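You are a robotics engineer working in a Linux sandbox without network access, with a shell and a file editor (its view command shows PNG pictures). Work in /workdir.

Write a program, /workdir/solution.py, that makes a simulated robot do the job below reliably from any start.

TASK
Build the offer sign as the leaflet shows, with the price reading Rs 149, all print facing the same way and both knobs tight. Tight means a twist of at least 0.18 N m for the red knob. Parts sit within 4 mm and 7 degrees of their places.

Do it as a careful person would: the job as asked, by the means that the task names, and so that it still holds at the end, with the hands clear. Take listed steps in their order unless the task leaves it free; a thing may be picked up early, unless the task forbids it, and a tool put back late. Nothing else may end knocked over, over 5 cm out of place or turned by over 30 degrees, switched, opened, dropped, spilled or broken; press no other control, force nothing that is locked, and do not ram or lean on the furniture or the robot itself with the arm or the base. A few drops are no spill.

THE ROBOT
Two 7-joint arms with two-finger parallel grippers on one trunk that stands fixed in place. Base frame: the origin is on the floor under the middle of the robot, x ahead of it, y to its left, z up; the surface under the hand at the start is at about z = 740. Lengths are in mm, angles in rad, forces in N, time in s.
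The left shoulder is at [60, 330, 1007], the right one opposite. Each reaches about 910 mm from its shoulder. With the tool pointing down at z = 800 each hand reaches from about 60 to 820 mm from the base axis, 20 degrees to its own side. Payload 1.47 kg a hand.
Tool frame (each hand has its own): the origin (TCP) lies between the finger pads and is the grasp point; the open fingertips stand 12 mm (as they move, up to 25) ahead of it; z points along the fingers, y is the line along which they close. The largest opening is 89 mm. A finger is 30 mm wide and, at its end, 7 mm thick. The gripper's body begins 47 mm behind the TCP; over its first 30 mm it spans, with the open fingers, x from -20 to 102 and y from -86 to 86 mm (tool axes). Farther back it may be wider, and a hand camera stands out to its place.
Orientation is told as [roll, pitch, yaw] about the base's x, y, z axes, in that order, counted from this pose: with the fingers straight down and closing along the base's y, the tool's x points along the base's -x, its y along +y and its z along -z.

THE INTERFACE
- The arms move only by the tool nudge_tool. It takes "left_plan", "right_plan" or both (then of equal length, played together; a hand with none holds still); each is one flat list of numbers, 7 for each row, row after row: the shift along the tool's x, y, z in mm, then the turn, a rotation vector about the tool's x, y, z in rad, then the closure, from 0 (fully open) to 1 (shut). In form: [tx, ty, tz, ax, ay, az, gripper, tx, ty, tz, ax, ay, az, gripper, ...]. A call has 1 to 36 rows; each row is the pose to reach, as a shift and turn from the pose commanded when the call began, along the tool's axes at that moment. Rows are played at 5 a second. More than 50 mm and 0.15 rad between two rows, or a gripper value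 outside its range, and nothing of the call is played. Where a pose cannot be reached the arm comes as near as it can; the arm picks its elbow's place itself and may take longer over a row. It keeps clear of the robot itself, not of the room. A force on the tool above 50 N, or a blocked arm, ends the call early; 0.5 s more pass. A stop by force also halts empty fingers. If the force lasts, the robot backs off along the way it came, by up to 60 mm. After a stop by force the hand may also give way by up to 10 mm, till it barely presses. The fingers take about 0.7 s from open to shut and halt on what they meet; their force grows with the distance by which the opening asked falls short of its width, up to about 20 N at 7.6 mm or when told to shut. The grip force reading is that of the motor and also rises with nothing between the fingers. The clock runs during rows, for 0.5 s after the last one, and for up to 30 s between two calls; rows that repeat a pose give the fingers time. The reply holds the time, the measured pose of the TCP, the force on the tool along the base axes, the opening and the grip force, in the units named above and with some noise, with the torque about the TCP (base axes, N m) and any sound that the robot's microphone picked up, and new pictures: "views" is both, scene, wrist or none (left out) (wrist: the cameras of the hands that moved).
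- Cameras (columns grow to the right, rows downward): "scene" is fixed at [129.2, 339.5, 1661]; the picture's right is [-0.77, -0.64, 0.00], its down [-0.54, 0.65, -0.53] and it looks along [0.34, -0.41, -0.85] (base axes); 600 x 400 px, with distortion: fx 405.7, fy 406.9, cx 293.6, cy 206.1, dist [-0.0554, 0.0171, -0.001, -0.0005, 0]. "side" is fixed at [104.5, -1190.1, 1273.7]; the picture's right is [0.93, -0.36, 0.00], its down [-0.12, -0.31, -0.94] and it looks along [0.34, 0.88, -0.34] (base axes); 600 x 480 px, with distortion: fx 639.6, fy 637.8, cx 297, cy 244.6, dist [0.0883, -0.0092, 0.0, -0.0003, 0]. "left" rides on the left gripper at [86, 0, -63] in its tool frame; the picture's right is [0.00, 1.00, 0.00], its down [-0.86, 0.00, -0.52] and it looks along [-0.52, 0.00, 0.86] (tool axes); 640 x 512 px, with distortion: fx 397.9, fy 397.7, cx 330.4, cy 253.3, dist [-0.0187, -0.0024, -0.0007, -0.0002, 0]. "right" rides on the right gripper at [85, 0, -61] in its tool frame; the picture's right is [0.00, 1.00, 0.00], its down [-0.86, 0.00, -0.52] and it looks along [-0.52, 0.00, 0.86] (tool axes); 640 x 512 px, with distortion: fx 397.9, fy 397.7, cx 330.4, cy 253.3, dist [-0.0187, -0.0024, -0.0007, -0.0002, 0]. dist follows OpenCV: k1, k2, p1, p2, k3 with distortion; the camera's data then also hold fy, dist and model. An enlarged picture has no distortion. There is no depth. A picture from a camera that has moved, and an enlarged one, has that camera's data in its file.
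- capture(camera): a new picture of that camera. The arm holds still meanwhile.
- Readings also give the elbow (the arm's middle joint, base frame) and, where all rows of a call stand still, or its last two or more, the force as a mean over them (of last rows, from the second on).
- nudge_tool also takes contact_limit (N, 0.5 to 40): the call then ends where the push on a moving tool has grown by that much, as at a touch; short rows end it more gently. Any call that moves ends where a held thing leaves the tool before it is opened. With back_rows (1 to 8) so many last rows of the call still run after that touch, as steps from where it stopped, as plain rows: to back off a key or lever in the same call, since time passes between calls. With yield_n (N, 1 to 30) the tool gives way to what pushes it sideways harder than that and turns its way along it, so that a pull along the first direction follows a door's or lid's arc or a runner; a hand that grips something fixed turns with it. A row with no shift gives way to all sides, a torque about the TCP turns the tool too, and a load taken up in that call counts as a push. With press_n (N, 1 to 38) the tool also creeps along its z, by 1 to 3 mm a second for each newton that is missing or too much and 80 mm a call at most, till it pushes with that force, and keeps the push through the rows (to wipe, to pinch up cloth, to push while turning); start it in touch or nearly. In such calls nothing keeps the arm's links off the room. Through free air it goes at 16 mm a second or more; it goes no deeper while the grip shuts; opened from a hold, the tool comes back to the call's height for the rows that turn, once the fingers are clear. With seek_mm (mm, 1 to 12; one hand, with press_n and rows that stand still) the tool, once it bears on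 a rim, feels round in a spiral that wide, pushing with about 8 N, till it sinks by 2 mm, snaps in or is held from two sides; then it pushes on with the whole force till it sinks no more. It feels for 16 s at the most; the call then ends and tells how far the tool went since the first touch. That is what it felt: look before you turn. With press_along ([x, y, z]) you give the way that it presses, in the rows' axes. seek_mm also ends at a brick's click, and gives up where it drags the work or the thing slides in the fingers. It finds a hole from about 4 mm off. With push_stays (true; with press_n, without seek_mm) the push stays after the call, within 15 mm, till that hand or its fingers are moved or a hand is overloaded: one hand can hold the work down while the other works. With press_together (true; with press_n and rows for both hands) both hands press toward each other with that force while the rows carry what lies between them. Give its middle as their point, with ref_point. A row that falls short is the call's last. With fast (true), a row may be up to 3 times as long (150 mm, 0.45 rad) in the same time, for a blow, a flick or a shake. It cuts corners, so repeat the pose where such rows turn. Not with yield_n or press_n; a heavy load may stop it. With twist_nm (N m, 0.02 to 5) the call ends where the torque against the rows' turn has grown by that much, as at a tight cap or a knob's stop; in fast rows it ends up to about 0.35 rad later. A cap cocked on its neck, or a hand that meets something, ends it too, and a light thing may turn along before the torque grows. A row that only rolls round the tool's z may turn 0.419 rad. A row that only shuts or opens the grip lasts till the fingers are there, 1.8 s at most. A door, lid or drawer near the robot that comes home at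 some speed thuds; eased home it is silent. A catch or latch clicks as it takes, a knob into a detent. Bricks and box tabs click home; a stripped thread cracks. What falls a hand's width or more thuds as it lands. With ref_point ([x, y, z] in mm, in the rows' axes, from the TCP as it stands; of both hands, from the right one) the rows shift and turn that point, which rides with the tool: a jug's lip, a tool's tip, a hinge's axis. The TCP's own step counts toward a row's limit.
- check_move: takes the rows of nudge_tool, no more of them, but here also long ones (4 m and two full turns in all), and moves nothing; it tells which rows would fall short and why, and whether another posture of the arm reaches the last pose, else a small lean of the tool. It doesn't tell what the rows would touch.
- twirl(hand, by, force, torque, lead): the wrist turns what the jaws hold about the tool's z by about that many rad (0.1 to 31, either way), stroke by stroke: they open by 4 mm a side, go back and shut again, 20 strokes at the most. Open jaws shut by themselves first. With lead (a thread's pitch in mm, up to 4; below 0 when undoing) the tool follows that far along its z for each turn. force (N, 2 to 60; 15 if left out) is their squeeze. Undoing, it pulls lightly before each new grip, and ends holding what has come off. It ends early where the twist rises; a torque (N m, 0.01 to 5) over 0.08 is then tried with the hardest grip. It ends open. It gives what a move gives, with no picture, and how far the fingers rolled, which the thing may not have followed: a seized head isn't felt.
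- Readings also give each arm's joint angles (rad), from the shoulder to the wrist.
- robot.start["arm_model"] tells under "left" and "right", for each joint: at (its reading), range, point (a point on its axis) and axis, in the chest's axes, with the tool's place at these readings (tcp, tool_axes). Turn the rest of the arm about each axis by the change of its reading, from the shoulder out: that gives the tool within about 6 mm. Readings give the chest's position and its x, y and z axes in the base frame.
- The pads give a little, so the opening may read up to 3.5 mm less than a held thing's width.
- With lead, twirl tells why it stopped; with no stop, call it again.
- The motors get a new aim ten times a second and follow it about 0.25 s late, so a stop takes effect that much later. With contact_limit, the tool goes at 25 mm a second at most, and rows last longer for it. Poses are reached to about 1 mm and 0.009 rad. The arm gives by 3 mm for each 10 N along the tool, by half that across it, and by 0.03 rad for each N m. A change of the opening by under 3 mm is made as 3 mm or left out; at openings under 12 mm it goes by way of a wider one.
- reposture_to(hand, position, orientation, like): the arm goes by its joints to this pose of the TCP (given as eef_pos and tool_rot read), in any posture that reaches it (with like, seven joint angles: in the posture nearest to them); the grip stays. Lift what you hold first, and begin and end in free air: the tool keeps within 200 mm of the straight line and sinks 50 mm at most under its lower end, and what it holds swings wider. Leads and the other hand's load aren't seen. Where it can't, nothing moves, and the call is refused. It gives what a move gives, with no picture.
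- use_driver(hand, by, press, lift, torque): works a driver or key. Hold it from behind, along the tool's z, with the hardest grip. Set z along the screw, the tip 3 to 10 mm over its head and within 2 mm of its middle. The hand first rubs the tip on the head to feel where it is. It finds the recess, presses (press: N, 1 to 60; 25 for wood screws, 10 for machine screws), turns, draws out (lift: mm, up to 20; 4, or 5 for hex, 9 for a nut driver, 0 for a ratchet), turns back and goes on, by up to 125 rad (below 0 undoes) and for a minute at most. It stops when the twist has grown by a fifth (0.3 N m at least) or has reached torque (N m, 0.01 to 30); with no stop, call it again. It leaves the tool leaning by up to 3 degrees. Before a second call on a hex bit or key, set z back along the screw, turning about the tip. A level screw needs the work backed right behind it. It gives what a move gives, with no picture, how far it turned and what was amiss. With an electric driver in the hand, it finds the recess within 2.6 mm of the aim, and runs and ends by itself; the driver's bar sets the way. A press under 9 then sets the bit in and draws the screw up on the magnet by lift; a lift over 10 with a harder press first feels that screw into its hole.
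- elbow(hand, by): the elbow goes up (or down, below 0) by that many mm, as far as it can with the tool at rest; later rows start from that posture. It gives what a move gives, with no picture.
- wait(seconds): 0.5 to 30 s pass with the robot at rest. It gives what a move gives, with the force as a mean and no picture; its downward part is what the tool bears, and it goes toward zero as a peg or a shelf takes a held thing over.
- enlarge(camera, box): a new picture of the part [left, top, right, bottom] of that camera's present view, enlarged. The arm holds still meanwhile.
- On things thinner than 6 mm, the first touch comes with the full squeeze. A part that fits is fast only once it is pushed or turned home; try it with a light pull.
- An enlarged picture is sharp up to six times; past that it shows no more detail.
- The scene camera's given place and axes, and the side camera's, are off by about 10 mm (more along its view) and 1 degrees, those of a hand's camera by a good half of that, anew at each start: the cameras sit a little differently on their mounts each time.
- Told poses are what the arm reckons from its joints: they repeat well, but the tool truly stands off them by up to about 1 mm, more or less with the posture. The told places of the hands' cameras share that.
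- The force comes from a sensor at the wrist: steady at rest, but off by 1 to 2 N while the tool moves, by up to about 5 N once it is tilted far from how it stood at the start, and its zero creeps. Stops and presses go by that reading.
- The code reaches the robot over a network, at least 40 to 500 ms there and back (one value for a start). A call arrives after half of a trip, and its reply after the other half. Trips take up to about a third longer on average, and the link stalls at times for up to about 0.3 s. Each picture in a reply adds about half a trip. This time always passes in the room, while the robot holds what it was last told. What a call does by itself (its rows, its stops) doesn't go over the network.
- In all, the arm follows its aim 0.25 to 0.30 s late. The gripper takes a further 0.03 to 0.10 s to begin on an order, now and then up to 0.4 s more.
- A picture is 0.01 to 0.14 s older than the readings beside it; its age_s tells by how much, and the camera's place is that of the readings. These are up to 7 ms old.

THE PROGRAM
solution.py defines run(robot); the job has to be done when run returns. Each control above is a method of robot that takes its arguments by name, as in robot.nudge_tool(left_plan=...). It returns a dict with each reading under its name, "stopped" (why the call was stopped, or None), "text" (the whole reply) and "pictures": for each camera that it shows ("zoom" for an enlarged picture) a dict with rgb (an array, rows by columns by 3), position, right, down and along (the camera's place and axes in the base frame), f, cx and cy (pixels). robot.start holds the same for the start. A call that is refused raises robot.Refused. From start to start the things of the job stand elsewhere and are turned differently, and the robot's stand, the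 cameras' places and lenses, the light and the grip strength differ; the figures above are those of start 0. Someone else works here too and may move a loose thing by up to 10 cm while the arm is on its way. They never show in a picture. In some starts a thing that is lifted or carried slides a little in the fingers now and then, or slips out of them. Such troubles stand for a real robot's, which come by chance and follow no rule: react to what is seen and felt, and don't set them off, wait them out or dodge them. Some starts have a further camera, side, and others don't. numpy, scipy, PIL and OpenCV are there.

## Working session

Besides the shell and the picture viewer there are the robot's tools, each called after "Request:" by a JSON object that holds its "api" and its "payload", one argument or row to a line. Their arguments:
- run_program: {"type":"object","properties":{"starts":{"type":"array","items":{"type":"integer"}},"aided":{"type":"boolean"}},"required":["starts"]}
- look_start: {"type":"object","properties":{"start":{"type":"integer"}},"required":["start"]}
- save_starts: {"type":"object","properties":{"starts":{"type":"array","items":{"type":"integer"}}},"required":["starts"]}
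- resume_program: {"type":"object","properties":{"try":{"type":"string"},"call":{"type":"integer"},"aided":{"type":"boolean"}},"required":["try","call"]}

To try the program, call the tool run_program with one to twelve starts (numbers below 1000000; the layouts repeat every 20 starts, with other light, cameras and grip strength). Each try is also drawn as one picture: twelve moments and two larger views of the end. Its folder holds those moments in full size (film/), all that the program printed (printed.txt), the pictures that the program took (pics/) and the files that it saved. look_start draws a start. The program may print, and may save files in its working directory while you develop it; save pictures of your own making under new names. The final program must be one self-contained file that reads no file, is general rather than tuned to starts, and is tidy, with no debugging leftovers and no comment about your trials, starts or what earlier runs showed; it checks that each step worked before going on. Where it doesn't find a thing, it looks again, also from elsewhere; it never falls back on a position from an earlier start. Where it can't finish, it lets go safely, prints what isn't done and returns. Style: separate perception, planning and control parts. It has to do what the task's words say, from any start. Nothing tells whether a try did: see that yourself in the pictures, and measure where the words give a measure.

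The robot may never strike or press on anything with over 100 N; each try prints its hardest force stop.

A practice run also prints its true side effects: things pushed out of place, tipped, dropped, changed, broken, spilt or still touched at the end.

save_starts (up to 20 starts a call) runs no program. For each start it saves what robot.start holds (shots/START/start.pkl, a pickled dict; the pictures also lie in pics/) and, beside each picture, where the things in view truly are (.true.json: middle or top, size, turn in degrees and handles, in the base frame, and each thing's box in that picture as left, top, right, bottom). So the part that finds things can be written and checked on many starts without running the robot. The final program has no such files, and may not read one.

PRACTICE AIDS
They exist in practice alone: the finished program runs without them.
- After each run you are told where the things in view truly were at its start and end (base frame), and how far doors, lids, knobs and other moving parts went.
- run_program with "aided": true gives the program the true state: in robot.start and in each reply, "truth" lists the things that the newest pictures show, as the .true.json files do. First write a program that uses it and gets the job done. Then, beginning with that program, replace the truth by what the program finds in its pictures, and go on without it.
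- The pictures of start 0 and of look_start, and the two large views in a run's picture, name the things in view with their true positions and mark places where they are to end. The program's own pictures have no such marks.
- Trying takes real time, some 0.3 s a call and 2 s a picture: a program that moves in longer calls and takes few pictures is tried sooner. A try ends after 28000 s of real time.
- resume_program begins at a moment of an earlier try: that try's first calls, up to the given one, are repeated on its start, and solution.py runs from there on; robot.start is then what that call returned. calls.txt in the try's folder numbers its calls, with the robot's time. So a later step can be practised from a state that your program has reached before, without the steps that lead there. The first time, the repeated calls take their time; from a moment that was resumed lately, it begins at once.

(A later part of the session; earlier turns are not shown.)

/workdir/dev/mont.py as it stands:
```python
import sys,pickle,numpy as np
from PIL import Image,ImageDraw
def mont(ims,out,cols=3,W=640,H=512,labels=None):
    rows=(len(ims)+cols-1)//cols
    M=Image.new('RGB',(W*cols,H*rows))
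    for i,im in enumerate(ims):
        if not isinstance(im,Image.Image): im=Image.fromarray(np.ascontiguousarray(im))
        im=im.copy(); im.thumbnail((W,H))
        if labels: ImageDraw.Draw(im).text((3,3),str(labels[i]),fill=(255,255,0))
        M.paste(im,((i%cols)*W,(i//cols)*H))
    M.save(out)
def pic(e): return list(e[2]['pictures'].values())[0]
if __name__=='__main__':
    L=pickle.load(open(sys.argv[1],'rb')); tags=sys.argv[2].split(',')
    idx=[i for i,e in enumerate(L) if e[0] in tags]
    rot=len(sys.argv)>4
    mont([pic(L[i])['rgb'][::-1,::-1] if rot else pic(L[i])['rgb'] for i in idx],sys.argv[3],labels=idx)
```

```bash
cd /workdir && cat src/d_find.py
```

```text
from c_vision import *

# =============================================================================
# Perception: the foot, and the cameras' places on the hands
# =============================================================================


def level(T, height=TABLE):
    """The upright pose at T's place and heading."""
    return pose((*T[:2, 3], height), turn(EZ, heading(T[:3, 0])))


def foot_sightings(view, others=()):
    """Fits of the foot to one picture, wherever it shows a yellow label on a dark plate."""
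    dark, found = tone_slice([view], "dark", TABLE + PLATE_TOP), []
    for place, yaw in rectangles(tone_slice([view], "yellow", TABLE + PLATE_TOP), 131, 19, 0.25, 4):
        for angle in (yaw, yaw + 180):
            T = pose((*place, TABLE), turn(EZ, angle)) @ pose((0, -LABEL_Y, 0))
            plate = apply(T, np.mgrid[-100:101:20, -15:41:14, 0:1].reshape(3, -1).T)
            if map_values(dark, plate).mean() > 0.45:
                body = Body("foot", T)
                result = fit(body, [view], spread(body.centred, (6, 6, 12), (1, 1, 3)), others)
                if result.support > 0.6 and abs(result.pose[2, 3] - TABLE) < 25 and lean(result.pose) < 4:
                    found.append((view, result))
    return found


def agreeing(sightings):
    """The best-supported group of sightings that put the foot in one place."""
    groups = [[other for other in sightings if np.all(np.less(gap(other[1].pose, one.pose), (32, 6)))]
              for _, one in sightings]
    return max(groups, key=lambda group: sum(result.support ** 4 for _, result in group), default=[])


def jaw_sighting(views):
    """A fit of the open fingers, which stay sharp in the mean of one camera's pictures."""
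    view = copy.copy(views[0])
    view.image, view.screens = np.mean([other.image for other in views], axis=0), []
    return view, fit(Body("jaws", view.tool), [view], spread(view.tool, 5, 0.5), rounds=(1.0, 0.6, 0.25))


def calibrate(camera, sightings, views):
    """Works out how a camera really sits on its hand, from sightings of the foot and of its own fingers.

    Returns the foot's pose, or None if the views disagree.
    """
    def record(view, result):
        frame = spread(result.pose, 1, np.degrees(1))
        doubt = np.linalg.inv(frame.T @ result.information @ frame + np.diag([1e-3] * 3 + [100] * 3))
        doubt += np.diag([0.3] * 3 + [0.001] * 3) ** 2
        return view, inverse(view.pose) @ result.pose, np.linalg.cholesky(np.linalg.inv(doubt)).T

    def miss(x, anchor, view, seen, weight):
        return weight @ difference(inverse(anchor) @ view.told @ stepped(np.eye(4), x[:6]) @ seen, np.eye(4))

    def misfit(x):
        return np.concatenate([*(miss(x, stepped(guess, x[6:]), *entry) for entry in records),
                               *(miss(x, entry[0].tool, *entry) for entry in jaws),
                               x / ([10] * 3 + [0.02] * 3 + [50, 50, 1, 0.002, 0.002, 0.2])])

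    records = [record(*sighting) for sighting in sightings]
    jaws = [record(view, result) for view, result in [jaw_sighting(views)] if result.shares[0] > 0.85]
    while len(records) >= 3:
        guess = level(records[-1][0].told @ records[-1][1])
        x = least_squares(misfit, np.zeros(12), loss="soft_l1", f_scale=2, x_scale=([1] * 3 + [0.003] * 3) * 2).x
        misses = np.linalg.norm(misfit(x).reshape(-1, 6), axis=1)[:len(records)]
        if misses.max() < 6:
            camera.error = stepped(np.eye(4), x[:6])
            return level(stepped(guess, x[6:]))
        del records[misses.argmax()]
    return None


# =============================================================================
# Perception: finding loose parts
# =============================================================================

LONG_PARTS = "price rail", "top rail", "poster"
ROLLS = [turn(EX, angle) for angle in (0, 40, -40, 90, -90, 180)]
UPENDED = pose((0, 0, 76), turn(EY, 180))
FLAT = [turn(EZ, way) @ turn(EX, 90 - rise) for way in (90, -90) for rise in (0, 30)]
# For each kind: the tone, height, length and width of what shows from above, and the attitudes that show so.
OUTLINES = {
    "price rail": [("red", 16, 226, 26, ROLLS)],
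    "top rail": [("black", 16, 226, 26, ROLLS)],
    "knob": [("red", 16, 25, 25, [np.eye(3), turn(EX, 180)]),
             ("red", 22, 26, 14, [turn(EX, 90), turn(EX, -90)])],
    "block": [("white", 65, 38, 20, [np.eye(3), turn(EX, 180)]),
              ("white", 20, 58, 38, FLAT),
              ("white", 37, 58, 20, [turn(EY, 90), turn(EY, -90)])],
    "post": [("white", 58, 20, 20, [turn(EZ, yaw) for yaw in (0, 30, 60)]),
             ("white", 14, 140, 12, [turn(EY, 93), turn(EY, -93)])],
    "poster": [("yellow", 45, 150, 14, [np.eye(3), turn(EZ, 180)])],
}


def resting(shape, rotation, place, floor):
    """The pose in which a shape with this attitude has its middle over the place and rests on the floor."""
    middle = rotation @ shape.middle
    return pose((*(place[:2] - middle[:2]), floor - (shape.corners @ rotation[2]).min()), rotation)


def best_views(body, views, others, count):
    """The views that show most of a body, and largest."""
    points, merits = apply(body.pose, body.shape.core), []
    for view in views:
        inside = view.project(points)[1] & (body.kind != "poster" or faces(view, body.pose))
        share = (inside & ~view.hides(points, others, body)).mean() if inside.any() else 0
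        merits.append((share > 0.3) * share ** 2 / np.linalg.norm(body.middle - view.pose[:3, 3]))
    return [views[k] for k in np.argsort(merits)[::-1][:count] if merits[k] > 0]


def rests(body, others, table):
    """Whether a body lies on the table, or may lie on a tray or on another body; on its head it needs a flat floor."""
    under = table.raised + sum(map(footprint, others))
    borne = map_values(under, apply(body.pose, body.shape.skin)).any()
    return -4 < body.bottom - TABLE < (6 if not borne else 12 if body.pose[2, 2] < -0.9 else 30)


def best_guess(guesses, views, others, table):
    """Fits each guess roughly and the better ones closely, and returns the best that rests on something."""
    def merit(pair):
        return pair[0].evidence + 4 * pair[0].pose[2, 2]

    kind = guesses[0].kind
    views = max((best_views(guess, views, others, 4) for guess in guesses[:2]), key=len)
    if len(views) < 2:
        return None
    turns = np.array((12, 4, 4) if "rail" in kind else (3, 1, 5) if kind == "poster" else (10, 10, 10))
    for shifts, share, rounds, keep in ((5, 1, (1.0,), 3), (2, 0.4, (1.0, 0.35), 1)):
        fits = [(fit(guess, views, spread(guess.centred, shifts, share * turns), others, rounds), guess.shape)
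                for guess in guesses]
        guesses = [Body(kind, result.pose, shape, views, result.support)
                   for result, shape in sorted(fits, key=merit, reverse=True)]
        guesses = [guess for guess in guesses if guess.support > 0.3 and rests(guess, others, table)][:keep]
        if guesses and kind == "block":
            poses = [guesses[0].pose, guesses[0].pose @ UPENDED]
            guesses += [Body(kind, max(poses, key=lambda T: T[2, 2]), SHAPES[text]) for text in ("1", "Rs")]
            guesses += [Body(kind, poses[1], guesses[0].shape)] * (keep > 1)
    if guesses and kind in LONG_PARTS:
        shunt(guesses[0], views, others)
    return guesses[0] if guesses else None


def overlaps(body, other):
    """Whether a body's core reaches into another. The poster is so thin that what leans on it may seem to cut it."""
    depth = -distance(apply(inverse(other.pose) @ body.pose, body.shape.core), other.shape.boxes)
    return depth > (4 if "poster" in (body.kind, other.kind) and body.kind != other.kind else 0)


def detect(kind, views, others, table):
    """All parts of a kind that the views show on the table apart from the other bodies, the surest first."""
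    found = []
    for tone, height, length, width, attitudes in OUTLINES[kind]:
        known, plane = [*others, *sure(found)], tone_slice(views, tone, TABLE + height) * table.open
        for other in known:
            if other.bottom < TABLE + height < other.top + 12 and other.kind != "foot":
                plane *= 1 - cv2.dilate(footprint(other), disc(3))
        for place, yaw in rectangles(plane, length, width, 0.25, 10):
            guesses = [Body(kind, resting(SHAPES[kind], turn(EZ, yaw) @ attitude, place, TABLE + floor))
                       for attitude in attitudes
                       for floor in ((2, 14) if "rail" in kind and attitude[2, 2] == 1 else (5,))]
            found += filter(None, [best_guess(guesses, views, known, table)])
    kept = []
    for body in sorted(found, key=lambda body: -body.support):
        if not any(overlaps(body, other) or overlaps(other, body) for other in [*others, *kept]):
            kept.append(body)
    return kept


def sure(bodies):
    return [body for body in bodies if body.support > 0.7]


# =============================================================================
# Perception: print
# =============================================================================

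HALF_TURN = pose(rotation=turn(EZ, 180))


def face_picture(body, view, others, xs, y, zs):
    """A body's front as a view shows it, or None if it is hidden, far off or seen too obliquely."""
    x, z = np.meshgrid(xs, zs)
    points = apply(body.pose, np.stack([x, np.full(x.shape, y), z], axis=-1))
    eye = apply(inverse(body.pose), view.pose[:3, 3]) - (0, y, zs.mean())
    pixels, inside = view.project(points)
    if (-eye[1] / (eye @ eye) < 1 / 1000 or not inside.all()
            or view.hides(points[2:-2:3, 2:-2:3].reshape(-1, 3), others, body).mean() > 0.22):
        return None
    return sample(view.image, pixels)


def glyph(text):
    """A block's face at one pixel to the mm."""
    half = BLOCK_WIDTHS[text] // 2 - 2
    canvas = np.ones((53 * 4, (2 * half + 1) * 4), np.float32)
    for stroke in STROKES[text]:
        cv2.polylines(canvas, [(np.array(stroke) + (half, -12)) * 4 + 2], False, 0, 14 if text == "Rs" else 21)
    return cv2.GaussianBlur(cv2.resize(canvas, None, fx=0.25, fy=0.25, interpolation=cv2.INTER_AREA), (0, 0), 1.2)


def likeness(face, text):
    matches = cv2.matchTemplate(face, glyph(text), cv2.TM_CCOEFF_NORMED)
    return matches[:, matches.shape[1] // 2 - 4:][:, :9].max()


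def read_block(body, views, others):
    """What a block's front says: a text, "" if it is blank, or None if no view tells.

    A block whose print proves to stand on its head is turned over in the mind.
    """
    scores = []
    for view in views:
        face = face_picture(body, view, others, np.arange(-24.0, 25), -10, np.arange(9.0, 68))
        if face is not None:
            grey = np.ascontiguousarray(face[..., 1])
            ink = 1 - np.percentile(grey[15:50, 12:37], 6) / np.median(grey[15:50, 12:37].max(axis=0))
            scores.append([[(ink > 0.2) * likeness(picture, text) for picture in (grey, cv2.flip(grey, -1))]
                           for text in STROKES])
    if not scores:
        return None
    both_ways = np.array(max(scores, key=np.max))
    best = both_ways.max(axis=1)
    second, first = np.argsort(best)[-2:]
    if best[first] > 0.68 and best[first] > best[second] + 0.04:
        if both_ways[first, 1] > both_ways[first, 0] + 0.06:
            body.pose = body.pose @ UPENDED
        return list(STROKES)[first]
    return "" if best[first] < 0.45 else None


def read_rail(body, views, others):
    """The rail's name if stars show on its front, "" if that is plain, or None if no view tells."""
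    strengths = []
    for view in views:
        face = face_picture(body, view, others, np.arange(-75.0, 76), -13, np.arange(3.0, 13))
        if face is not None and np.median(tone_map(face, view.camera.table_colour, "red")) > 0.5:
            line = gaussian_filter1d(chroma(face)[0][2:-2].mean(axis=0), 2)
            strengths.append(np.median(line[STARS + 75] - (line[STARS + 63] + line[STARS + 87]) / 2))
    return None if not strengths else "price rail" if max(strengths) > 0.08 else ""


# =============================================================================
# Perception: the table and what else stands on it
# =============================================================================


def disc(radius):
    return cv2.getStructuringElement(cv2.MORPH_ELLIPSE, (2 * int(radius / CELL) + 1,) * 2)


def footprint(body):
    """The map cells under a body."""
    mask = np.zeros(GRID.shape[:2], np.uint8)
    cells = (apply(body.pose, body.shape.corners)[:, :2] - GRID[0, 0]) / CELL + 0.5
    return cv2.fillConvexPoly(mask, cv2.convexHull(cells[:, ::-1].astype(np.int32)), 1)


def patches(mask, least):
    """The outlines of a mask's patches that cover at least so many square mm."""
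    outlines = cv2.findContours(mask.astype(np.uint8), cv2.RETR_EXTERNAL, cv2.CHAIN_APPROX_SIMPLE)[0]
    return [outline for outline in outlines if cv2.contourArea(outline) * CELL ** 2 > least]


class Table:
    """Maps of the table: where it is bare, where parts may lie, its trays, and the clutter on it."""

    def __init__(self, views, foot):
        plain, wood = tone_slice(views, "table", TABLE), tone_slice(views, "wood", TABLE + 10)
        cores = patches(cv2.morphologyEx(np.uint8(plain > 0.25), cv2.MORPH_OPEN, disc(12)), 1e4)
        top = cv2.fillConvexPoly(np.zeros(plain.shape, np.uint8), cv2.convexHull(np.vstack(cores)), 1)
        self.bare = top & (cv2.dilate(footprint(foot), disc(8)) | (plain > 0.04))
        self.trays = []
        for outline in patches(cv2.morphologyEx(np.uint8(wood > 0.16), cv2.MORPH_OPEN, disc(3)) & top, 1.5e4):
            (column, row), (length, width), angle = cv2.minAreaRect(outline)
            place = pose((*(GRID[0, 0] + CELL * np.array([row, column])), TABLE), turn(EZ, 90 - angle))
            self.trays.append(Body("tray", place, tray_shape(CELL * length, CELL * width)))
        self.raised = sum(map(footprint, self.trays), np.zeros_like(top))
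        seen = sum(layer(view, view.clear(), TABLE) for view in views) > 0.5
        clutter = np.maximum.accumulate(top, axis=0) & seen & (self.bare + self.raised == 0)
        clutter = cv2.morphologyEx(cv2.morphologyEx(clutter, cv2.MORPH_CLOSE, disc(6)), cv2.MORPH_OPEN, disc(30))
        self.open = top & (cv2.dilate(clutter, disc(25)) == 0)
        clouds = []
        for height in np.arange(TABLE + 20, TABLE + 340, 20):
            clutter &= cv2.morphologyEx(np.uint8(tone_slice(views, "table", height) < 0.04), cv2.MORPH_CLOSE, disc(20))
            clouds.append(np.pad(GRID[::5, ::5][clutter[::5, ::5] > 0], ((0, 0), (0, 1)), constant_values=height))
        self.clutter = np.vstack(clouds)

    def tray_under(self, part):
        trays = (tray for tray in self.trays if map_values(cv2.dilate(footprint(tray), disc(15)), part.middle))
        return next(trays, None) if part.bottom > TABLE + 2.5 else None


# =============================================================================
# Perception: what is known of the scene
# =============================================================================

# How many parts of each kind there are, and how well pictures must bear one out.
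KIT = {"price rail": (1, 0.6), "top rail": (1, 0.6), "poster": (1, 0.6), "block": (6, 0.42), "post": (2, 0.55),
       "knob": (2, 0.55)}


def family(kind):
    return "block" if kind in BLOCK_WIDTHS else kind


class Scene:
    """The table, the foot with the parts that are fitted to it, and the loose parts."""

    def __init__(self):
        self.table = self.foot = None
        self.fitted, self.loose = [], []
        self.counted = False

    def bodies(self, *apart_from):
        return [body for body in (self.foot, *self.fitted, *self.loose) if body and body not in apart_from]

    def obstacles(self, *apart_from):
        """Points of all that a hand has to keep off. Until the parts are found, a post may stand anywhere."""
        clouds = [] if self.counted else [lattice((200, -650, TABLE + 165), (900, 650, TABLE + 165), 25)]
        if self.table:
            bodies = [body for body in self.table.trays + self.bodies() if body not in apart_from]
            clouds += [self.table.clutter] + [apply(body.pose, body.shape.skin) for body in bodies]
        return np.vstack(clouds)

    def room(self, *apart_from):
        """A map of the distance to the nearest thing or edge on the table."""
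        taken = sum(map(footprint, self.bodies(*apart_from)), self.table.raised)
        return CELL * cv2.distanceTransform(self.table.bare & (taken == 0), cv2.DIST_L2, 5)

    def move_sign(self, foot):
        for body in self.fitted:
            body.pose = foot @ inverse(self.foot.pose) @ body.pose
        self.foot.pose = foot

    def move_tray(self, tray, shift):
        for body in [*(part for part in self.loose if self.table.tray_under(part) is tray), tray]:
            body.pose, body.views = shifted(body.pose, shift), []
        self.table.raised |= footprint(tray)

    def follow_sign(self, views, wider=4):
        """Updates the foot's pose from new views, and tells whether they show it."""
        result = follow(self.foot, views, self.bodies(), self.foot.centred, (2, 2, 0.3), (0.1, 0.1, 1), wider)
        if result.support > 0.5:
            self.move_sign(level(result.pose))
        return result.support > 0.5

    def follow_part(self, part, views):
        """Updates a loose part's pose from views of which the last is new, and tells whether that shows it.

        If the older views disagree, the part is taken to have slid a little on what it lies on.
        """
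        if part.kind in LONG_PARTS and len(views) > 1:
            shunt(part, views, self.bodies())
        result = follow(part, views, self.bodies(), part.centred, 1.5, (2, 1, 1) if "rail" in part.kind else 2, 3)
        if result.shares[-1] < 0.7:
            slid = follow(part, views[-1:], self.bodies(), pose(part.middle), (2, 2, 0.5), (0.5, 0.5, 2), 3)
            if slid.shares[0] > max(0.6, result.shares[-1] + 0.15):
                result, views = slid, views[-1:]
        seen = result.shares[-1] > 0.45 and colour_match(part, result.pose, views[-1:], self.bodies()) > 0.45
        if seen:
            part.pose, part.views, part.support = result.pose, views, result.support
        return seen

    def is_gone(self, part, views, least=2):
        """Whether at least so many views would show a part well, and don't."""
        others = self.bodies()
        clear = best_views(part, views, others, 3)
        return len(clear) >= least and fit(part, clear, spread(part.centred, 1.5, 1.5), others, (1.0,)).support < 0.36

    def is_lacking(self, part, views):
        """Whether a fitted part has left its place. A block stands in the shade, but hides its red pocket."""
        if family(part.kind) != "block":
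            return self.is_gone(part, views, 1)
        pocket = apply(part.pose, lattice((-12, -6, 11.5), (12, 6, 11.5), 3))
        reds = np.concatenate([view.tones_at("red", pocket, self.bodies(), part) for view in views])
        return reds.sum() > 0.6 * len(reds) + 5

    def take_stock(self, views):
        """Forgets the loose parts that the views show to be gone, and looks in them for the missing ones."""
        self.loose = [part for part in self.loose if not self.is_gone(part, views)]
        for kind, (count, least) in KIT.items():
            missing = count - sum(family(body.kind) == kind for body in self.bodies())
            if missing > 0:
                for part in detect(kind, views, self.bodies(), self.table)[:missing]:
                    if part.support > least:
                        part.read = kind not in ("block", "price rail")
                        self.loose.append(part)
        self.counted = True

    def study(self, part, views):
        """Tells from the views which side of a block or the price rail is its front, and what a block says.

        A part of which only the back shows is turned round in the mind, and stays unread.
        """
        others = self.bodies(part)
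        if part.kind == "block":
            better = best_guess([part], views, others, self.table)
            if better:
                part.pose, part.shape, part.views = better.pose, better.shape, better.views
        sides = [Body(part.kind, part.pose @ way, part.shape) for way in (np.eye(4), HALF_TURN)]
        prints = [(read_block if part.kind == "block" else read_rail)(side, views, others) for side in sides]
        if prints[1] and not prints[0] or prints == ["", None]:
            sides, prints = sides[::-1], prints[::-1]
        part.pose = sides[0].pose
        if prints[0] and not prints[1]:
            part.kind, part.shape, part.read = prints[0], SHAPES[prints[0]], True
            part.pose = fit(part, part.views, spread(part.centred, 1.5, 1.5), others, (1.0,)).pose
        return prints
```

```bash
cd /workdir && cat dev/tr.sh; cat dev/pics.py | head -40; grep -n -E "Setback|setback|pick|take_anyhow|set_down|lose|search|install" runs/044_start162/trace.txt | cut -c1-170 | sed -n 1,110p
```

```text
#!/bin/bash
# tr.sh run from to [exclude-regex] [width]: trace lines between two sim times
awk -v a=$2 -v b=$3 '$1>=a && $1<=b' /workdir/runs/$1/trace.txt | grep -v "${4:-NOTHING}" | cut -c1-${5:-170}
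"""pics.py run call,call,... [cols] [W]: montage of the recorded pictures taken at these call numbers (1-based as in the trace)"""
import sys,pickle,cv2; sys.path.insert(0,'/workdir/dev')
from mont import mont
start,log=pickle.load(open('/workdir/runs/%s/rec.pkl'%sys.argv[1],'rb'))
calls=[int(a) for a in sys.argv[2].split(',')]; ims=[]
for c in calls:
    while not log[c-1][2]['pictures']: c-=1
    ims.append(cv2.imdecode(list(log[c-1][2]['pictures'].values())[0]['rgb'],1))
W=int(sys.argv[4]) if len(sys.argv)>4 else 640
mont(ims,'/tmp/m.png',int(sys.argv[3]) if len(sys.argv)>3 else 2,W,W*4//5,labels=calls)
22:  156 #68 p15 install post foot [-100.0,0,12]
23:  156 #68 p15  pick post@[570.3, 294.0, 823.8] y84 l0 G([0, 0, 125] a[0.0, 0.0, -1.0] w12)
40:  195 #99 p21 install post foot [100.0,0,12]
41:  195 #99 p21  pick post@[500.8, 297.9, 823.4] y86 l0 G([0, 0, 125] a[0.0, 0.0, -1.0] w12)
49:  216 #112 p23   !! Setback the left arm stopped: stopped in row 11 (left hand): the held thing left the tool; the commanded pose is now the measured one
51:  218 #114 p23 install post foot [100.0,0,12]
57:  226 #121 p25   lose post@[599.5, -36.9, 829.5] y-56 l0
58:  226 #121 p25    search [599.53, -36.87, 829.5]
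64:  246 #130 p27   !! Setback the post isn't seated
67:  252 #133 p27 install post foot [100.0,0,12]
68:  252 #133 p27  take_anyhow post@[543.7, -41.6, 761.4] y-141 l94
71:  260 #136 p27   pick post@[543.7, -41.6, 761.4] y-141 l94 G([18, 0, 76] a[-1.0, 0.0, 0.1] w12)
77:  283 #152 p30  set_down [599.53, -36.87, 752.0]
81:  314 #168 p33 install post foot [100.0,0,12]
84:  324 #171 p33  pick post@[445.9, 18.7, 748.5] y98 l93 G([25, 0, 113] a[-0.7, 0.0, -0.7] w12)
102:  372 #204 p39 install price rail foot [0,0,66.6]
112:  377 #207 p40  pick price rail@[462.3, 290.7, 759.2] y-94 l2 G([45, 0, 28] a[0.0, 0.0, -1.0] w26)
129:  423 #238 p46 install Rs price rail [-59.7,0,6]
154:  467 #262 p53  take_anyhow block@[502.9, -186.8, 779.9] y-93 l33
156:  470 #263 p53   pick block@[502.9, -186.8, 779.9] y-93 l33 G([0, 0, 46] a[0.0, -0.0, -1.0] w30)
160:  488 #273 p55    !! Setback the fingers met something at the block
163:  492 #276 p55 install Rs price rail [-59.7,0,6]
164:  492 #276 p55  take_anyhow block@[501.4, -187.6, 779.0] y-92 l34
165:  492 #276 p55   pick block@[501.4, -187.6, 779.0] y-92 l34 G([0, -6, 47] a[0.0, 0.4, -0.9] w30)
168:  496 #279 p56    lose block@[501.4, -187.6, 779.0] y-92 l34
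169:  496 #279 p56     search [501.4, -187.63, 779.01]
177:  519 #289 p58    !! Setback the block has moved
180:  528 #292 p58 install Rs price rail [-59.7,0,6]
187:  537 #296 p59  pick Rs@[501.5, -238.6, 784.3] y-92 l35 G([0, 0, 66] a[0.0, 0.0, -1.0] w20)
206:  582 #328 p65 install 1 price rail [-18.6,0,6]
207:  582 #328 p65  pick 1@[581.1, -140.9, 782.1] y-93 l0 G([0, 0, 66] a[0.0, 0.0, -1.0] w20)
228:  635 #367 p73 install 4 price rail [19.4,0,6]
232:  641 #370 p74  pick 4@[595.2, -321.5, 780.1] y177 l0 G([0, 0, 66] a[0.0, 0.0, -1.0] w20)
251:  686 #403 p80 install 9 price rail [61.9,0,6]
252:  686 #403 p80  pick 9@[503.9, -173.2, 780.5] y-91 l56 G([-3, 0, 66] a[0.3, 0.0, -1.0] w20)
255:  691 #406 p81   lose 9@[503.9, -173.2, 780.5] y-91 l56
256:  691 #406 p81    search [503.88, -173.17, 780.49]
259:  705 #413 p83   !! Setback the 9 has moved
262:  713 #416 p83 install 9 price rail [61.9,0,6]
268:  722 #420 p84  take_anyhow 9@[503.2, -180.5, 773.4] y-92 l78
271:  728 #422 p84   pick 9@[503.2, -180.5, 773.4] y-92 l78 G([-13, 0, 31] a[1.0, 0.0, 0.2] w20)
277:  750 #437 p87  set_down [578.58, -4.34, 812.71]
281:  782 #454 p90 install 9 price rail [61.9,0,6]
282:  782 #454 p90  take_anyhow 9@[622.2, 123.8, 758.8] y29 l89
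283:  782 #454 p90   pick 9@[622.2, 123.8, 758.8] y29 l89 G([-12, 0, 45] a[0.7, 0.0, -0.7] w20)
286:  788 #458 p91    lose 9@[622.2, 123.8, 758.8] y29 l89
287:  788 #458 p91     search [622.17, 123.77, 758.76]
289:  804 #466 p93    !! Setback the 9 has moved
292:  810 #469 p93 install 9 price rail [61.9,0,6]
296:  814 #472 p94  take_anyhow 9@[690.8, 80.8, 759.4] y-155 l90
297:  814 #472 p94   pick 9@[690.8, 80.8, 759.4] y-155 l90 G([-12, 0, 45] a[0.7, -0.0, -0.7] w20)
303:  834 #485 p96  set_down [578.58, -4.34, 812.71]
307:  864 #501 p99 install 9 price rail [61.9,0,6]
308:  864 #501 p99  pick 9@[690.9, 55.0, 772.9] y-55 l0 G([0, 0, 66] a[0.0, 0.0, -1.0] w20)
327:  907 #533 p105 install top rail foot [0,0,147]
328:  907 #533 p105  pick top rail@[689.9, 245.2, 764.3] y91 l5 G([0, 0, 37] a[0.0, 0.0, -1.0] w10)
343:  947 #560 p110 install knob top rail [-100.0,0,16.2]
345:  952 #561 p110  pick knob@[446.6, -174.3, 754.8] y-1 l0 G([0, 0, 32] a[0.0, 0.0, -1.0] w26)
409: 1265 #714 p115 install knob top rail [100.0,0,16.2]
410: 1265 #714 p115  pick knob@[442.5, -254.5, 754.5] y0 l1 G([0, 0, 32] a[0.0, 0.0, -1.0] w26)
501: 1617 #911 p124 install poster top rail [0,0,10]
502: 1617 #911 p124  pick poster@[650.6, -217.0, 778.3] y-93 l4 G([0, 0, 73] a[0.0, 0.0, -1.0] w1)
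541: 1700 #981 p135   !! Setback the poster isn't seated
544: 1705 #984 p135 install poster top rail [0,0,10]
546: 1708 #985 p135  pick poster@[548.1, 41.2, 940.9] y-57 l6 G([0, 0, 73] a[0.0, 0.0, -1.0] w1)
```

```bash
cd /workdir && dev/tr.sh 044_start162 423 545 NOTHING 190 | head -75; python dev/pics.py 044_start162 242,250,258,268,279,296 3 560
```

```text
  423 #238 p46   follow foot s0.94 c1.00 [0.98 0.94] [209 131] d [-0.4 -0.7  0. ] [-0. -0.  0.]
  423 #238 p46   follow price rail s0.96 c1.00 [0.96 0.99] [310 352] d [-0.1  1.1  0.5] [-0.   0.1 -0.1]
  423 #238 p46 install Rs price rail [-59.7,0,6]
  423 #238 p46  read block@[498.1, -284.7, 780.5] y86 l2
  423 #238 p46   park left
  428 #239 p46   = study block@[498.1, -284.7, 780.7] y-93 l2 [None, None]
  432 #242 p47   = study 7@[498.0, -284.7, 781.7] y-94 l1 ['7', None]
  432 #242 p47   = study block@[595.9, -313.4, 779.6] y-3 l0 [None, None]
  432 #242 p47   = study 1@[581.1, -140.9, 782.1] y-93 l0 ['1', None]
  432 #242 p47   = study 5@[577.0, -212.7, 782.3] y-92 l0 ['5', None]
  432 #242 p47   = study block@[508.4, -175.6, 776.2] y89 l26 [None, '']
  432 #242 p47   = study block@[503.0, -239.3, 782.2] y-128 l93 [None, '']
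  432 #242 p47  read block@[503.0, -239.3, 782.2] y-128 l93
  432 #242 p47   = study block@[501.3, -239.7, 791.0] y-60 l93 [None, '']
  442 #246 p48   = study block@[500.7, -233.0, 789.7] y50 l85 ['', '']
  442 #246 p48   = study block@[596.0, -313.3, 779.5] y-2 l0 [None, None]
  442 #246 p48   = study block@[503.2, -180.7, 776.2] y-92 l33 [None, '']
  447 #249 p49   = study block@[500.7, -233.0, 789.7] y50 l85 ['', '']
  447 #249 p49   = study 4@[595.9, -313.4, 779.5] y177 l0 ['4', None]
  447 #249 p49   = study block@[502.5, -181.1, 775.9] y-93 l34 [None, '']
  452 #252 p50   = study block@[500.7, -233.0, 789.7] y50 l85 ['', '']
  452 #252 p50   = study block@[502.4, -181.2, 776.0] y-93 l34 [None, '']
  452 #252 p50  read block@[502.4, -181.2, 776.0] y-93 l34
  452 #252 p50   = study block@[502.5, -181.0, 775.9] y-93 l33 [None, '']
  461 #256 p51   = study block@[502.7, -186.6, 779.7] y-94 l33 [None, '']
  464 #259 p52   = study block@[502.9, -186.9, 779.9] y-93 l33 [None, '']
  467 #262 p53   = study block@[502.9, -186.8, 779.9] y-93 l33 [None, '']
  467 #262 p53  take_anyhow block@[502.9, -186.8, 779.9] y-93 l33
  467 #262 p53   park right
  470 #263 p53   pick block@[502.9, -186.8, 779.9] y-93 l33 G([0, 0, 46] a[0.0, -0.0, -1.0] w30)
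  485 #271 p55    follow block s0.53 c1.00 [0.64 0.48] [106 116] d [ 0.3 -1.5 -1.2] [-2.6 -0.8  0.5]
  485 #271 p55    follow block s0.40 c1.00 [0.44] [116] d [1.5 0.3 0.1] [-0.1  0.   0.2]
  488 #273 p55    >> nudge_tool {'contact_limit': 6} stopped in row 1 (left hand): the force on the tool changed by as much as was asked; the commanded pose now lies on the row's line, as fa
  488 #273 p55    !! Setback the fingers met something at the block
  488 #273 p55 recover
  491 #275 p55  = set_fingers 50 -> 51.1 0.1N
  492 #276 p55 install Rs price rail [-59.7,0,6]
  492 #276 p55  take_anyhow block@[501.4, -187.6, 779.0] y-92 l34
  492 #276 p55   pick block@[501.4, -187.6, 779.0] y-92 l34 G([0, -6, 47] a[0.0, 0.4, -0.9] w30)
  496 #279 p56    follow block s0.44 c1.00 [0.67 0.48 0.19] [106 116 106] d [ 0.1 -0.7 -0.5] [-0.8 -0.1 -0.1]
  496 #279 p56    follow block s0.43 c1.00 [0.47] [106] d [-1.7 -8.5 -0. ] [-0.1  0.3 -2.7]
  496 #279 p56    lose block@[501.4, -187.6, 779.0] y-92 l34
  496 #279 p56     search [501.4, -187.63, 779.01]
  496 #279 p56      park left
  503 #281 p56       unwind
  519 #289 p58       gone? 4@[595.9, -313.4, 779.5] y177 l0 True s0.19 c1.00 [86. 68.]
  519 #289 p58       gone? 5@[577.0, -212.7, 782.3] y-92 l0 True s0.35 c1.00 [89. 69.]
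  519 #289 p58       gone? knob@[448.0, -165.4, 754.2] y-3 l0 True s0.34 c1.00 [53. 40.]
  519 #289 p58       gone? knob@[443.0, -245.6, 754.1] y-3 l2 True s0.18 c1.00 [52. 40.]
  519 #289 p58      = take_stock top rail@[689.9, 245.2, 764.3] y91 l5 s0.89 | poster@[650.6, -217.0, 778.3] y-93 l4 s0.91 | 1@[581.1, -140.9, 782.1] y-93 l0 s0.82 | 7@[498.0, -284.7, 781.7]
  519 #289 p58    !! Setback the block has moved
  519 #289 p58 recover
  526 #291 p58  = set_fingers 89 -> 88.8 0.1N
  528 #292 p58 install Rs price rail [-59.7,0,6]
  528 #292 p58  read block@[502.1, -242.3, 779.6] y86 l8
  528 #292 p58   = study block@[500.8, -239.1, 783.1] y-93 l19 [None, None]
  537 #296 p59   = study Rs@[501.5, -238.6, 784.3] y-92 l35 ['Rs', None]
  537 #296 p59   = study block@[595.9, -321.8, 779.5] y-4 l0 [None, None]
  537 #296 p59   = study 9@[503.9, -173.2, 780.5] y-91 l56 ['9', None]
  537 #296 p59   = study 5@[576.4, -221.1, 781.8] y-92 l0 ['5', None]
  537 #296 p59  pick Rs@[501.5, -238.6, 784.3] y-92 l35 G([0, 0, 66] a[0.0, 0.0, -1.0] w20)
  544 #299 p60   follow Rs s0.92 c1.00 [0.93 0.93 0.95 1.  ] [72 51 58 87] d [ 0.2  0.3 -0.2] [ 0.1 -0.1 -0.5]
```

View /tmp/m.png

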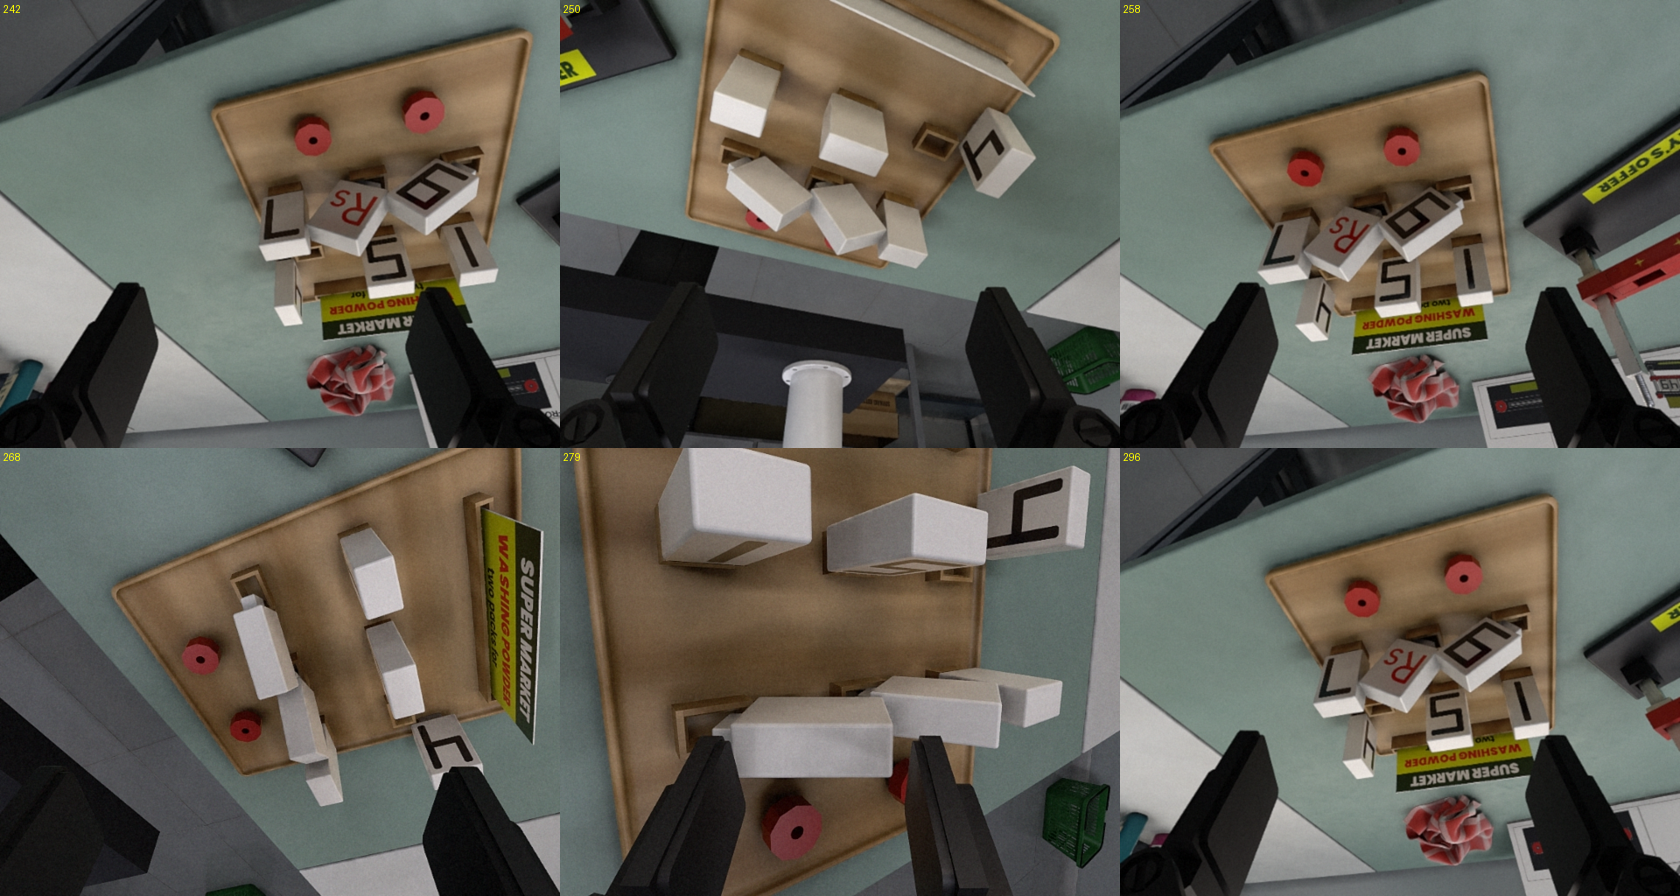

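```bash
cd /workdir && ls runs/044_start162 runs/044_start162/film; grep -n "414" runs/044_start162/trace.txt | cut -c1-400 | head; sed -n '/519 #289 p58      = take_stock/p' runs/044_start162/trace.txt | cut -c1-900
```

```text
runs/044_start162:
calls.txt
film
film.png
pics
printed.txt
rec.pkl
sol.py
solution.py
trace.txt

runs/044_start162/film:
00_0s.png
01_43s.png
02_120s.png
03_180s.png
04_291s.png
05_415s.png
06_634s.png
07_875s.png
08_1082s.png
09_1265s.png
10_1556s.png
11_1764s.png
258:  705 #413 p83     = take_stock top rail@[689.9, 245.2, 764.3] y91 l5 s0.89 | poster@[650.6, -217.0, 778.3] y-93 l4 s0.91 | 5@[576.4, -221.1, 781.8] y-92 l0 s0.71 | knob@[446.6, -174.3, 754.8] y-1 l0 s0.80 | knob@[442.5, -254.5, 754.5] y0 l1 s0.80 | block@[503.5, -180.4, 773.6] y93 l78 s0.90 | block@[414.0, -78.0, 749.7] y118 l89 s0.81
263:  713 #416 p83  read block@[414.0, -78.0, 749.7] y118 l89
264:  713 #416 p83   = study block@[414.0, -78.0, 749.6] y119 l90 [None, '']
288:  804 #466 p93      = take_stock top rail@[689.9, 245.2, 764.3] y91 l5 s0.89 | poster@[650.6, -217.0, 778.3] y-93 l4 s0.91 | 5@[576.4, -221.1, 781.8] y-92 l0 s0.71 | knob@[446.6, -174.3, 754.8] y-1 l0 s0.80 | knob@[442.5, -254.5, 754.5] y0 l1 s0.80 | block@[414.0, -78.0, 749.6] y119 l90 s0.81 | block@[691.1, 81.1, 759.2] y72 l89 s0.78
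  519 #289 p58      = take_stock top rail@[689.9, 245.2, 764.3] y91 l5 s0.89 | poster@[650.6, -217.0, 778.3] y-93 l4 s0.91 | 1@[581.1, -140.9, 782.1] y-93 l0 s0.82 | 7@[498.0, -284.7, 781.7] y-94 l1 s0.82 | block@[595.4, -321.9, 779.9] y-2 l0 s0.79 | block@[504.9, -174.3, 776.4] y91 l59 s0.78 | block@[576.9, -221.0, 780.4] y88 l0 s0.71 | block@[502.1, -242.3, 779.6] y86 l8 s0.46 | knob@[446.6, -174.3, 754.8] y-1 l0 s0.80 | knob@[442.5, -254.5, 754.5] y0 l1 s0.80
```

```bash
cd /workdir && dev/tr.sh 044_start162 537 636 "follow\|wrench" 200 | head -40; python - <<'E'
import cv2,numpy as np
a=[cv2.imread('runs/044_start162/film/%s.png'%n) for n in ('05_415s','06_634s','07_875s','11_1764s')]
print(a[0].shape)
cv2.imwrite('/tmp/m.png',np.vstack([np.hstack(a[:2]),np.hstack(a[2:])]))
E
```

```text
  537 #296 p59   = study Rs@[501.5, -238.6, 784.3] y-92 l35 ['Rs', None]
  537 #296 p59   = study block@[595.9, -321.8, 779.5] y-4 l0 [None, None]
  537 #296 p59   = study 9@[503.9, -173.2, 780.5] y-91 l56 ['9', None]
  537 #296 p59   = study 5@[576.4, -221.1, 781.8] y-92 l0 ['5', None]
  537 #296 p59  pick Rs@[501.5, -238.6, 784.3] y-92 l35 G([0, 0, 66] a[0.0, 0.0, -1.0] w20)
  550 #303 p60   = set_fingers 0 -> 20.0 25.2N
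  556 #308 p61  insert price rail@[545.2, 47.1, 814.6] y-56 l0 [-59.7, 0.0, 6.0]
  575 #322 p63   = set_fingers 44 -> 44.0 0.0N
  575 #322 p63  confirm Rs@[512.2, 98.3, 845.7] y-56 l0
  582 #328 p65 install 1 price rail [-18.6,0,6]
  582 #328 p65  pick 1@[581.1, -140.9, 782.1] y-93 l0 G([0, 0, 66] a[0.0, 0.0, -1.0] w20)
  605 #342 p68   = set_fingers 0 -> 20.0 24.9N
  610 #347 p69  insert price rail@[544.4, 47.9, 814.7] y-56 l0 [-18.6, 0.0, 6.0]
  629 #361 p71   = set_fingers 44 -> 44.0 0.0N
  629 #361 p71  confirm 1@[534.7, 63.2, 845.7] y-57 l0
  635 #367 p73 install 4 price rail [19.4,0,6]
  635 #367 p73  read block@[595.9, -321.8, 779.5] y-4 l0
  635 #367 p73   = study block@[596.0, -321.8, 779.4] y-5 l0 [None, None]
(400, 640, 3)
```

View /tmp/m.png

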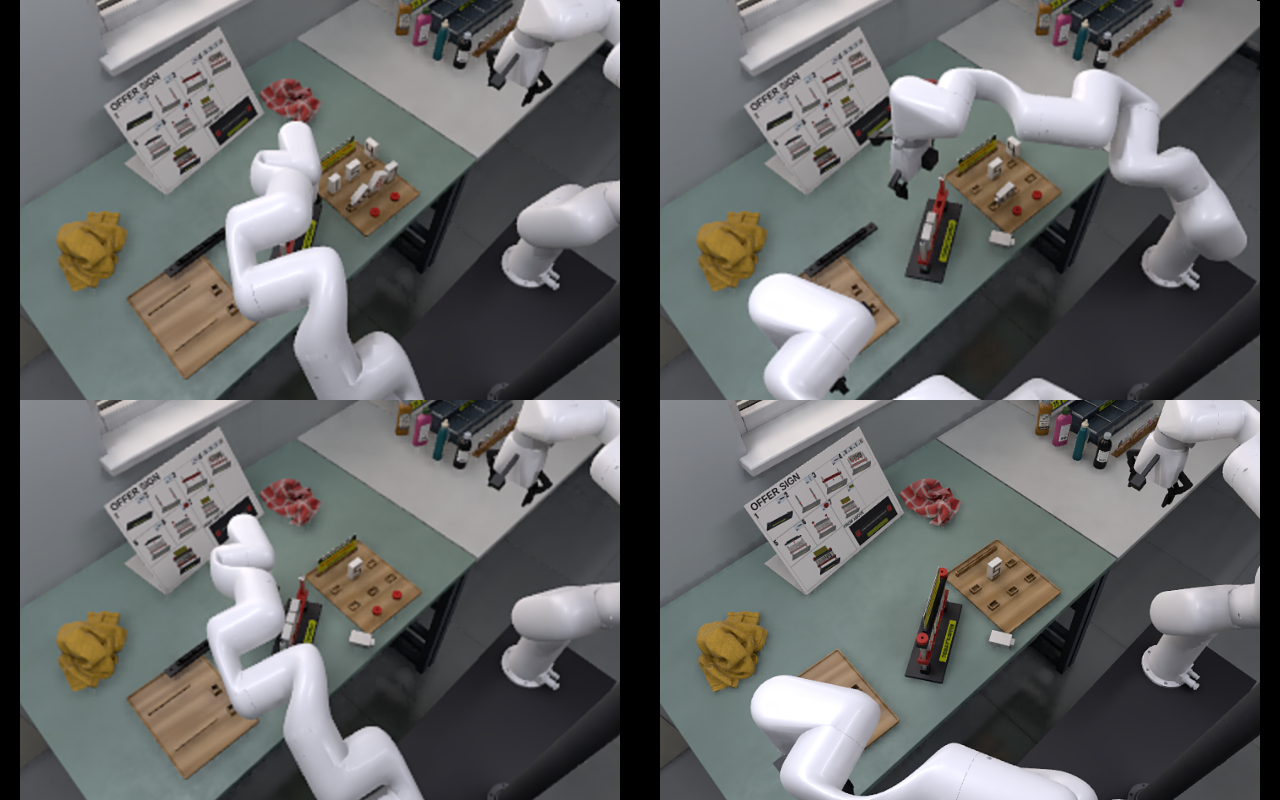

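```bash
cd /workdir && python dev/pics.py 044_start162 299,308,311,316 2 700; dev/tr.sh 044_start162 537 575 NOTHING 200 | tail -16;  sed -n 299,312p runs/044_start162/calls.txt | cut -c1-200
```

```text
  544 #299 p60   follow Rs s0.92 c1.00 [0.93 0.93 0.95 1.  ] [72 51 58 87] d [ 0.2  0.3 -0.2] [ 0.1 -0.1 -0.5]
  549 #302 p60   = wrench [-0.3, 1.0, -0.5, -0.07, -0.05, -0.04] at [500.5, -257.6, 811.2] w44.4
  550 #303 p60   = set_fingers 0 -> 20.0 25.2N
  553 #305 p60   = wrench [-0.2, -0.1, -0.7, 0.0, -0.02, -0.02] at [500.4, -257.8, 829.6] w20.0
  556 #308 p61   follow Rs s0.88 held n81 d [ 0.1  0.  -0.1] [-0.3  0.1  0.2]
  556 #308 p61  insert price rail@[545.2, 47.1, 814.6] y-56 l0 [-59.7, 0.0, 6.0]
  561 #311 p62   follow Rs s0.99 held n83 d [ 0.2 -0.  -0. ] [-0.1  0.  -0. ]
  561 #311 p62   follow foot s0.92 c1.00 [0.97] [207] d [-0.2  0.4  0.2] [ 0.   0.  -0.2]
  561 #311 p62   follow price rail s0.90 c1.00 [0.98] [117] d [-0.8 -0.3  0. ] [-0.   0.   0.1]
  567 #315 p63   follow Rs s0.96 held n64 d [ 0.7 -0.   0.8] [-0.1 -0.4  0. ]
  567 #315 p63   follow foot s0.93 c1.00 [0.96] [290] d [-0.1  0.3  0.2] [0.  0.  0.1]
  567 #315 p63   follow price rail s0.56 c0.91 [0.66] [119] d [-0.1  0.   0.1] [-0.  0.  0.]
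  570 #317 p63   = wrench [0.1, 0.6, -0.7, -0.08, 0.03, 0.0] at [512.8, 97.4, 895.3] w20.0
  572 #319 p63   = wrench [0.5, 0.3, -0.6, -0.05, 0.09, 0.0] at [513.1, 97.4, 884.9] w20.0
  575 #322 p63   = set_fingers 44 -> 44.0 0.0N
  575 #322 p63  confirm Rs@[512.2, 98.3, 845.7] y-56 l0
299 544.0 s capture
300 545.3 s nudge_tool
301 548.3 s nudge_tool
302 549.4 s wait
303 550.5 s nudge_tool
304 552.4 s nudge_tool
305 553.4 s wait
306 554.9 s nudge_tool
307 556.0 s wait
308 556.0 s capture
309 559.9 s nudge_tool
310 561.0 s wait
311 561.1 s capture
312 562.7 s nudge_tool
```

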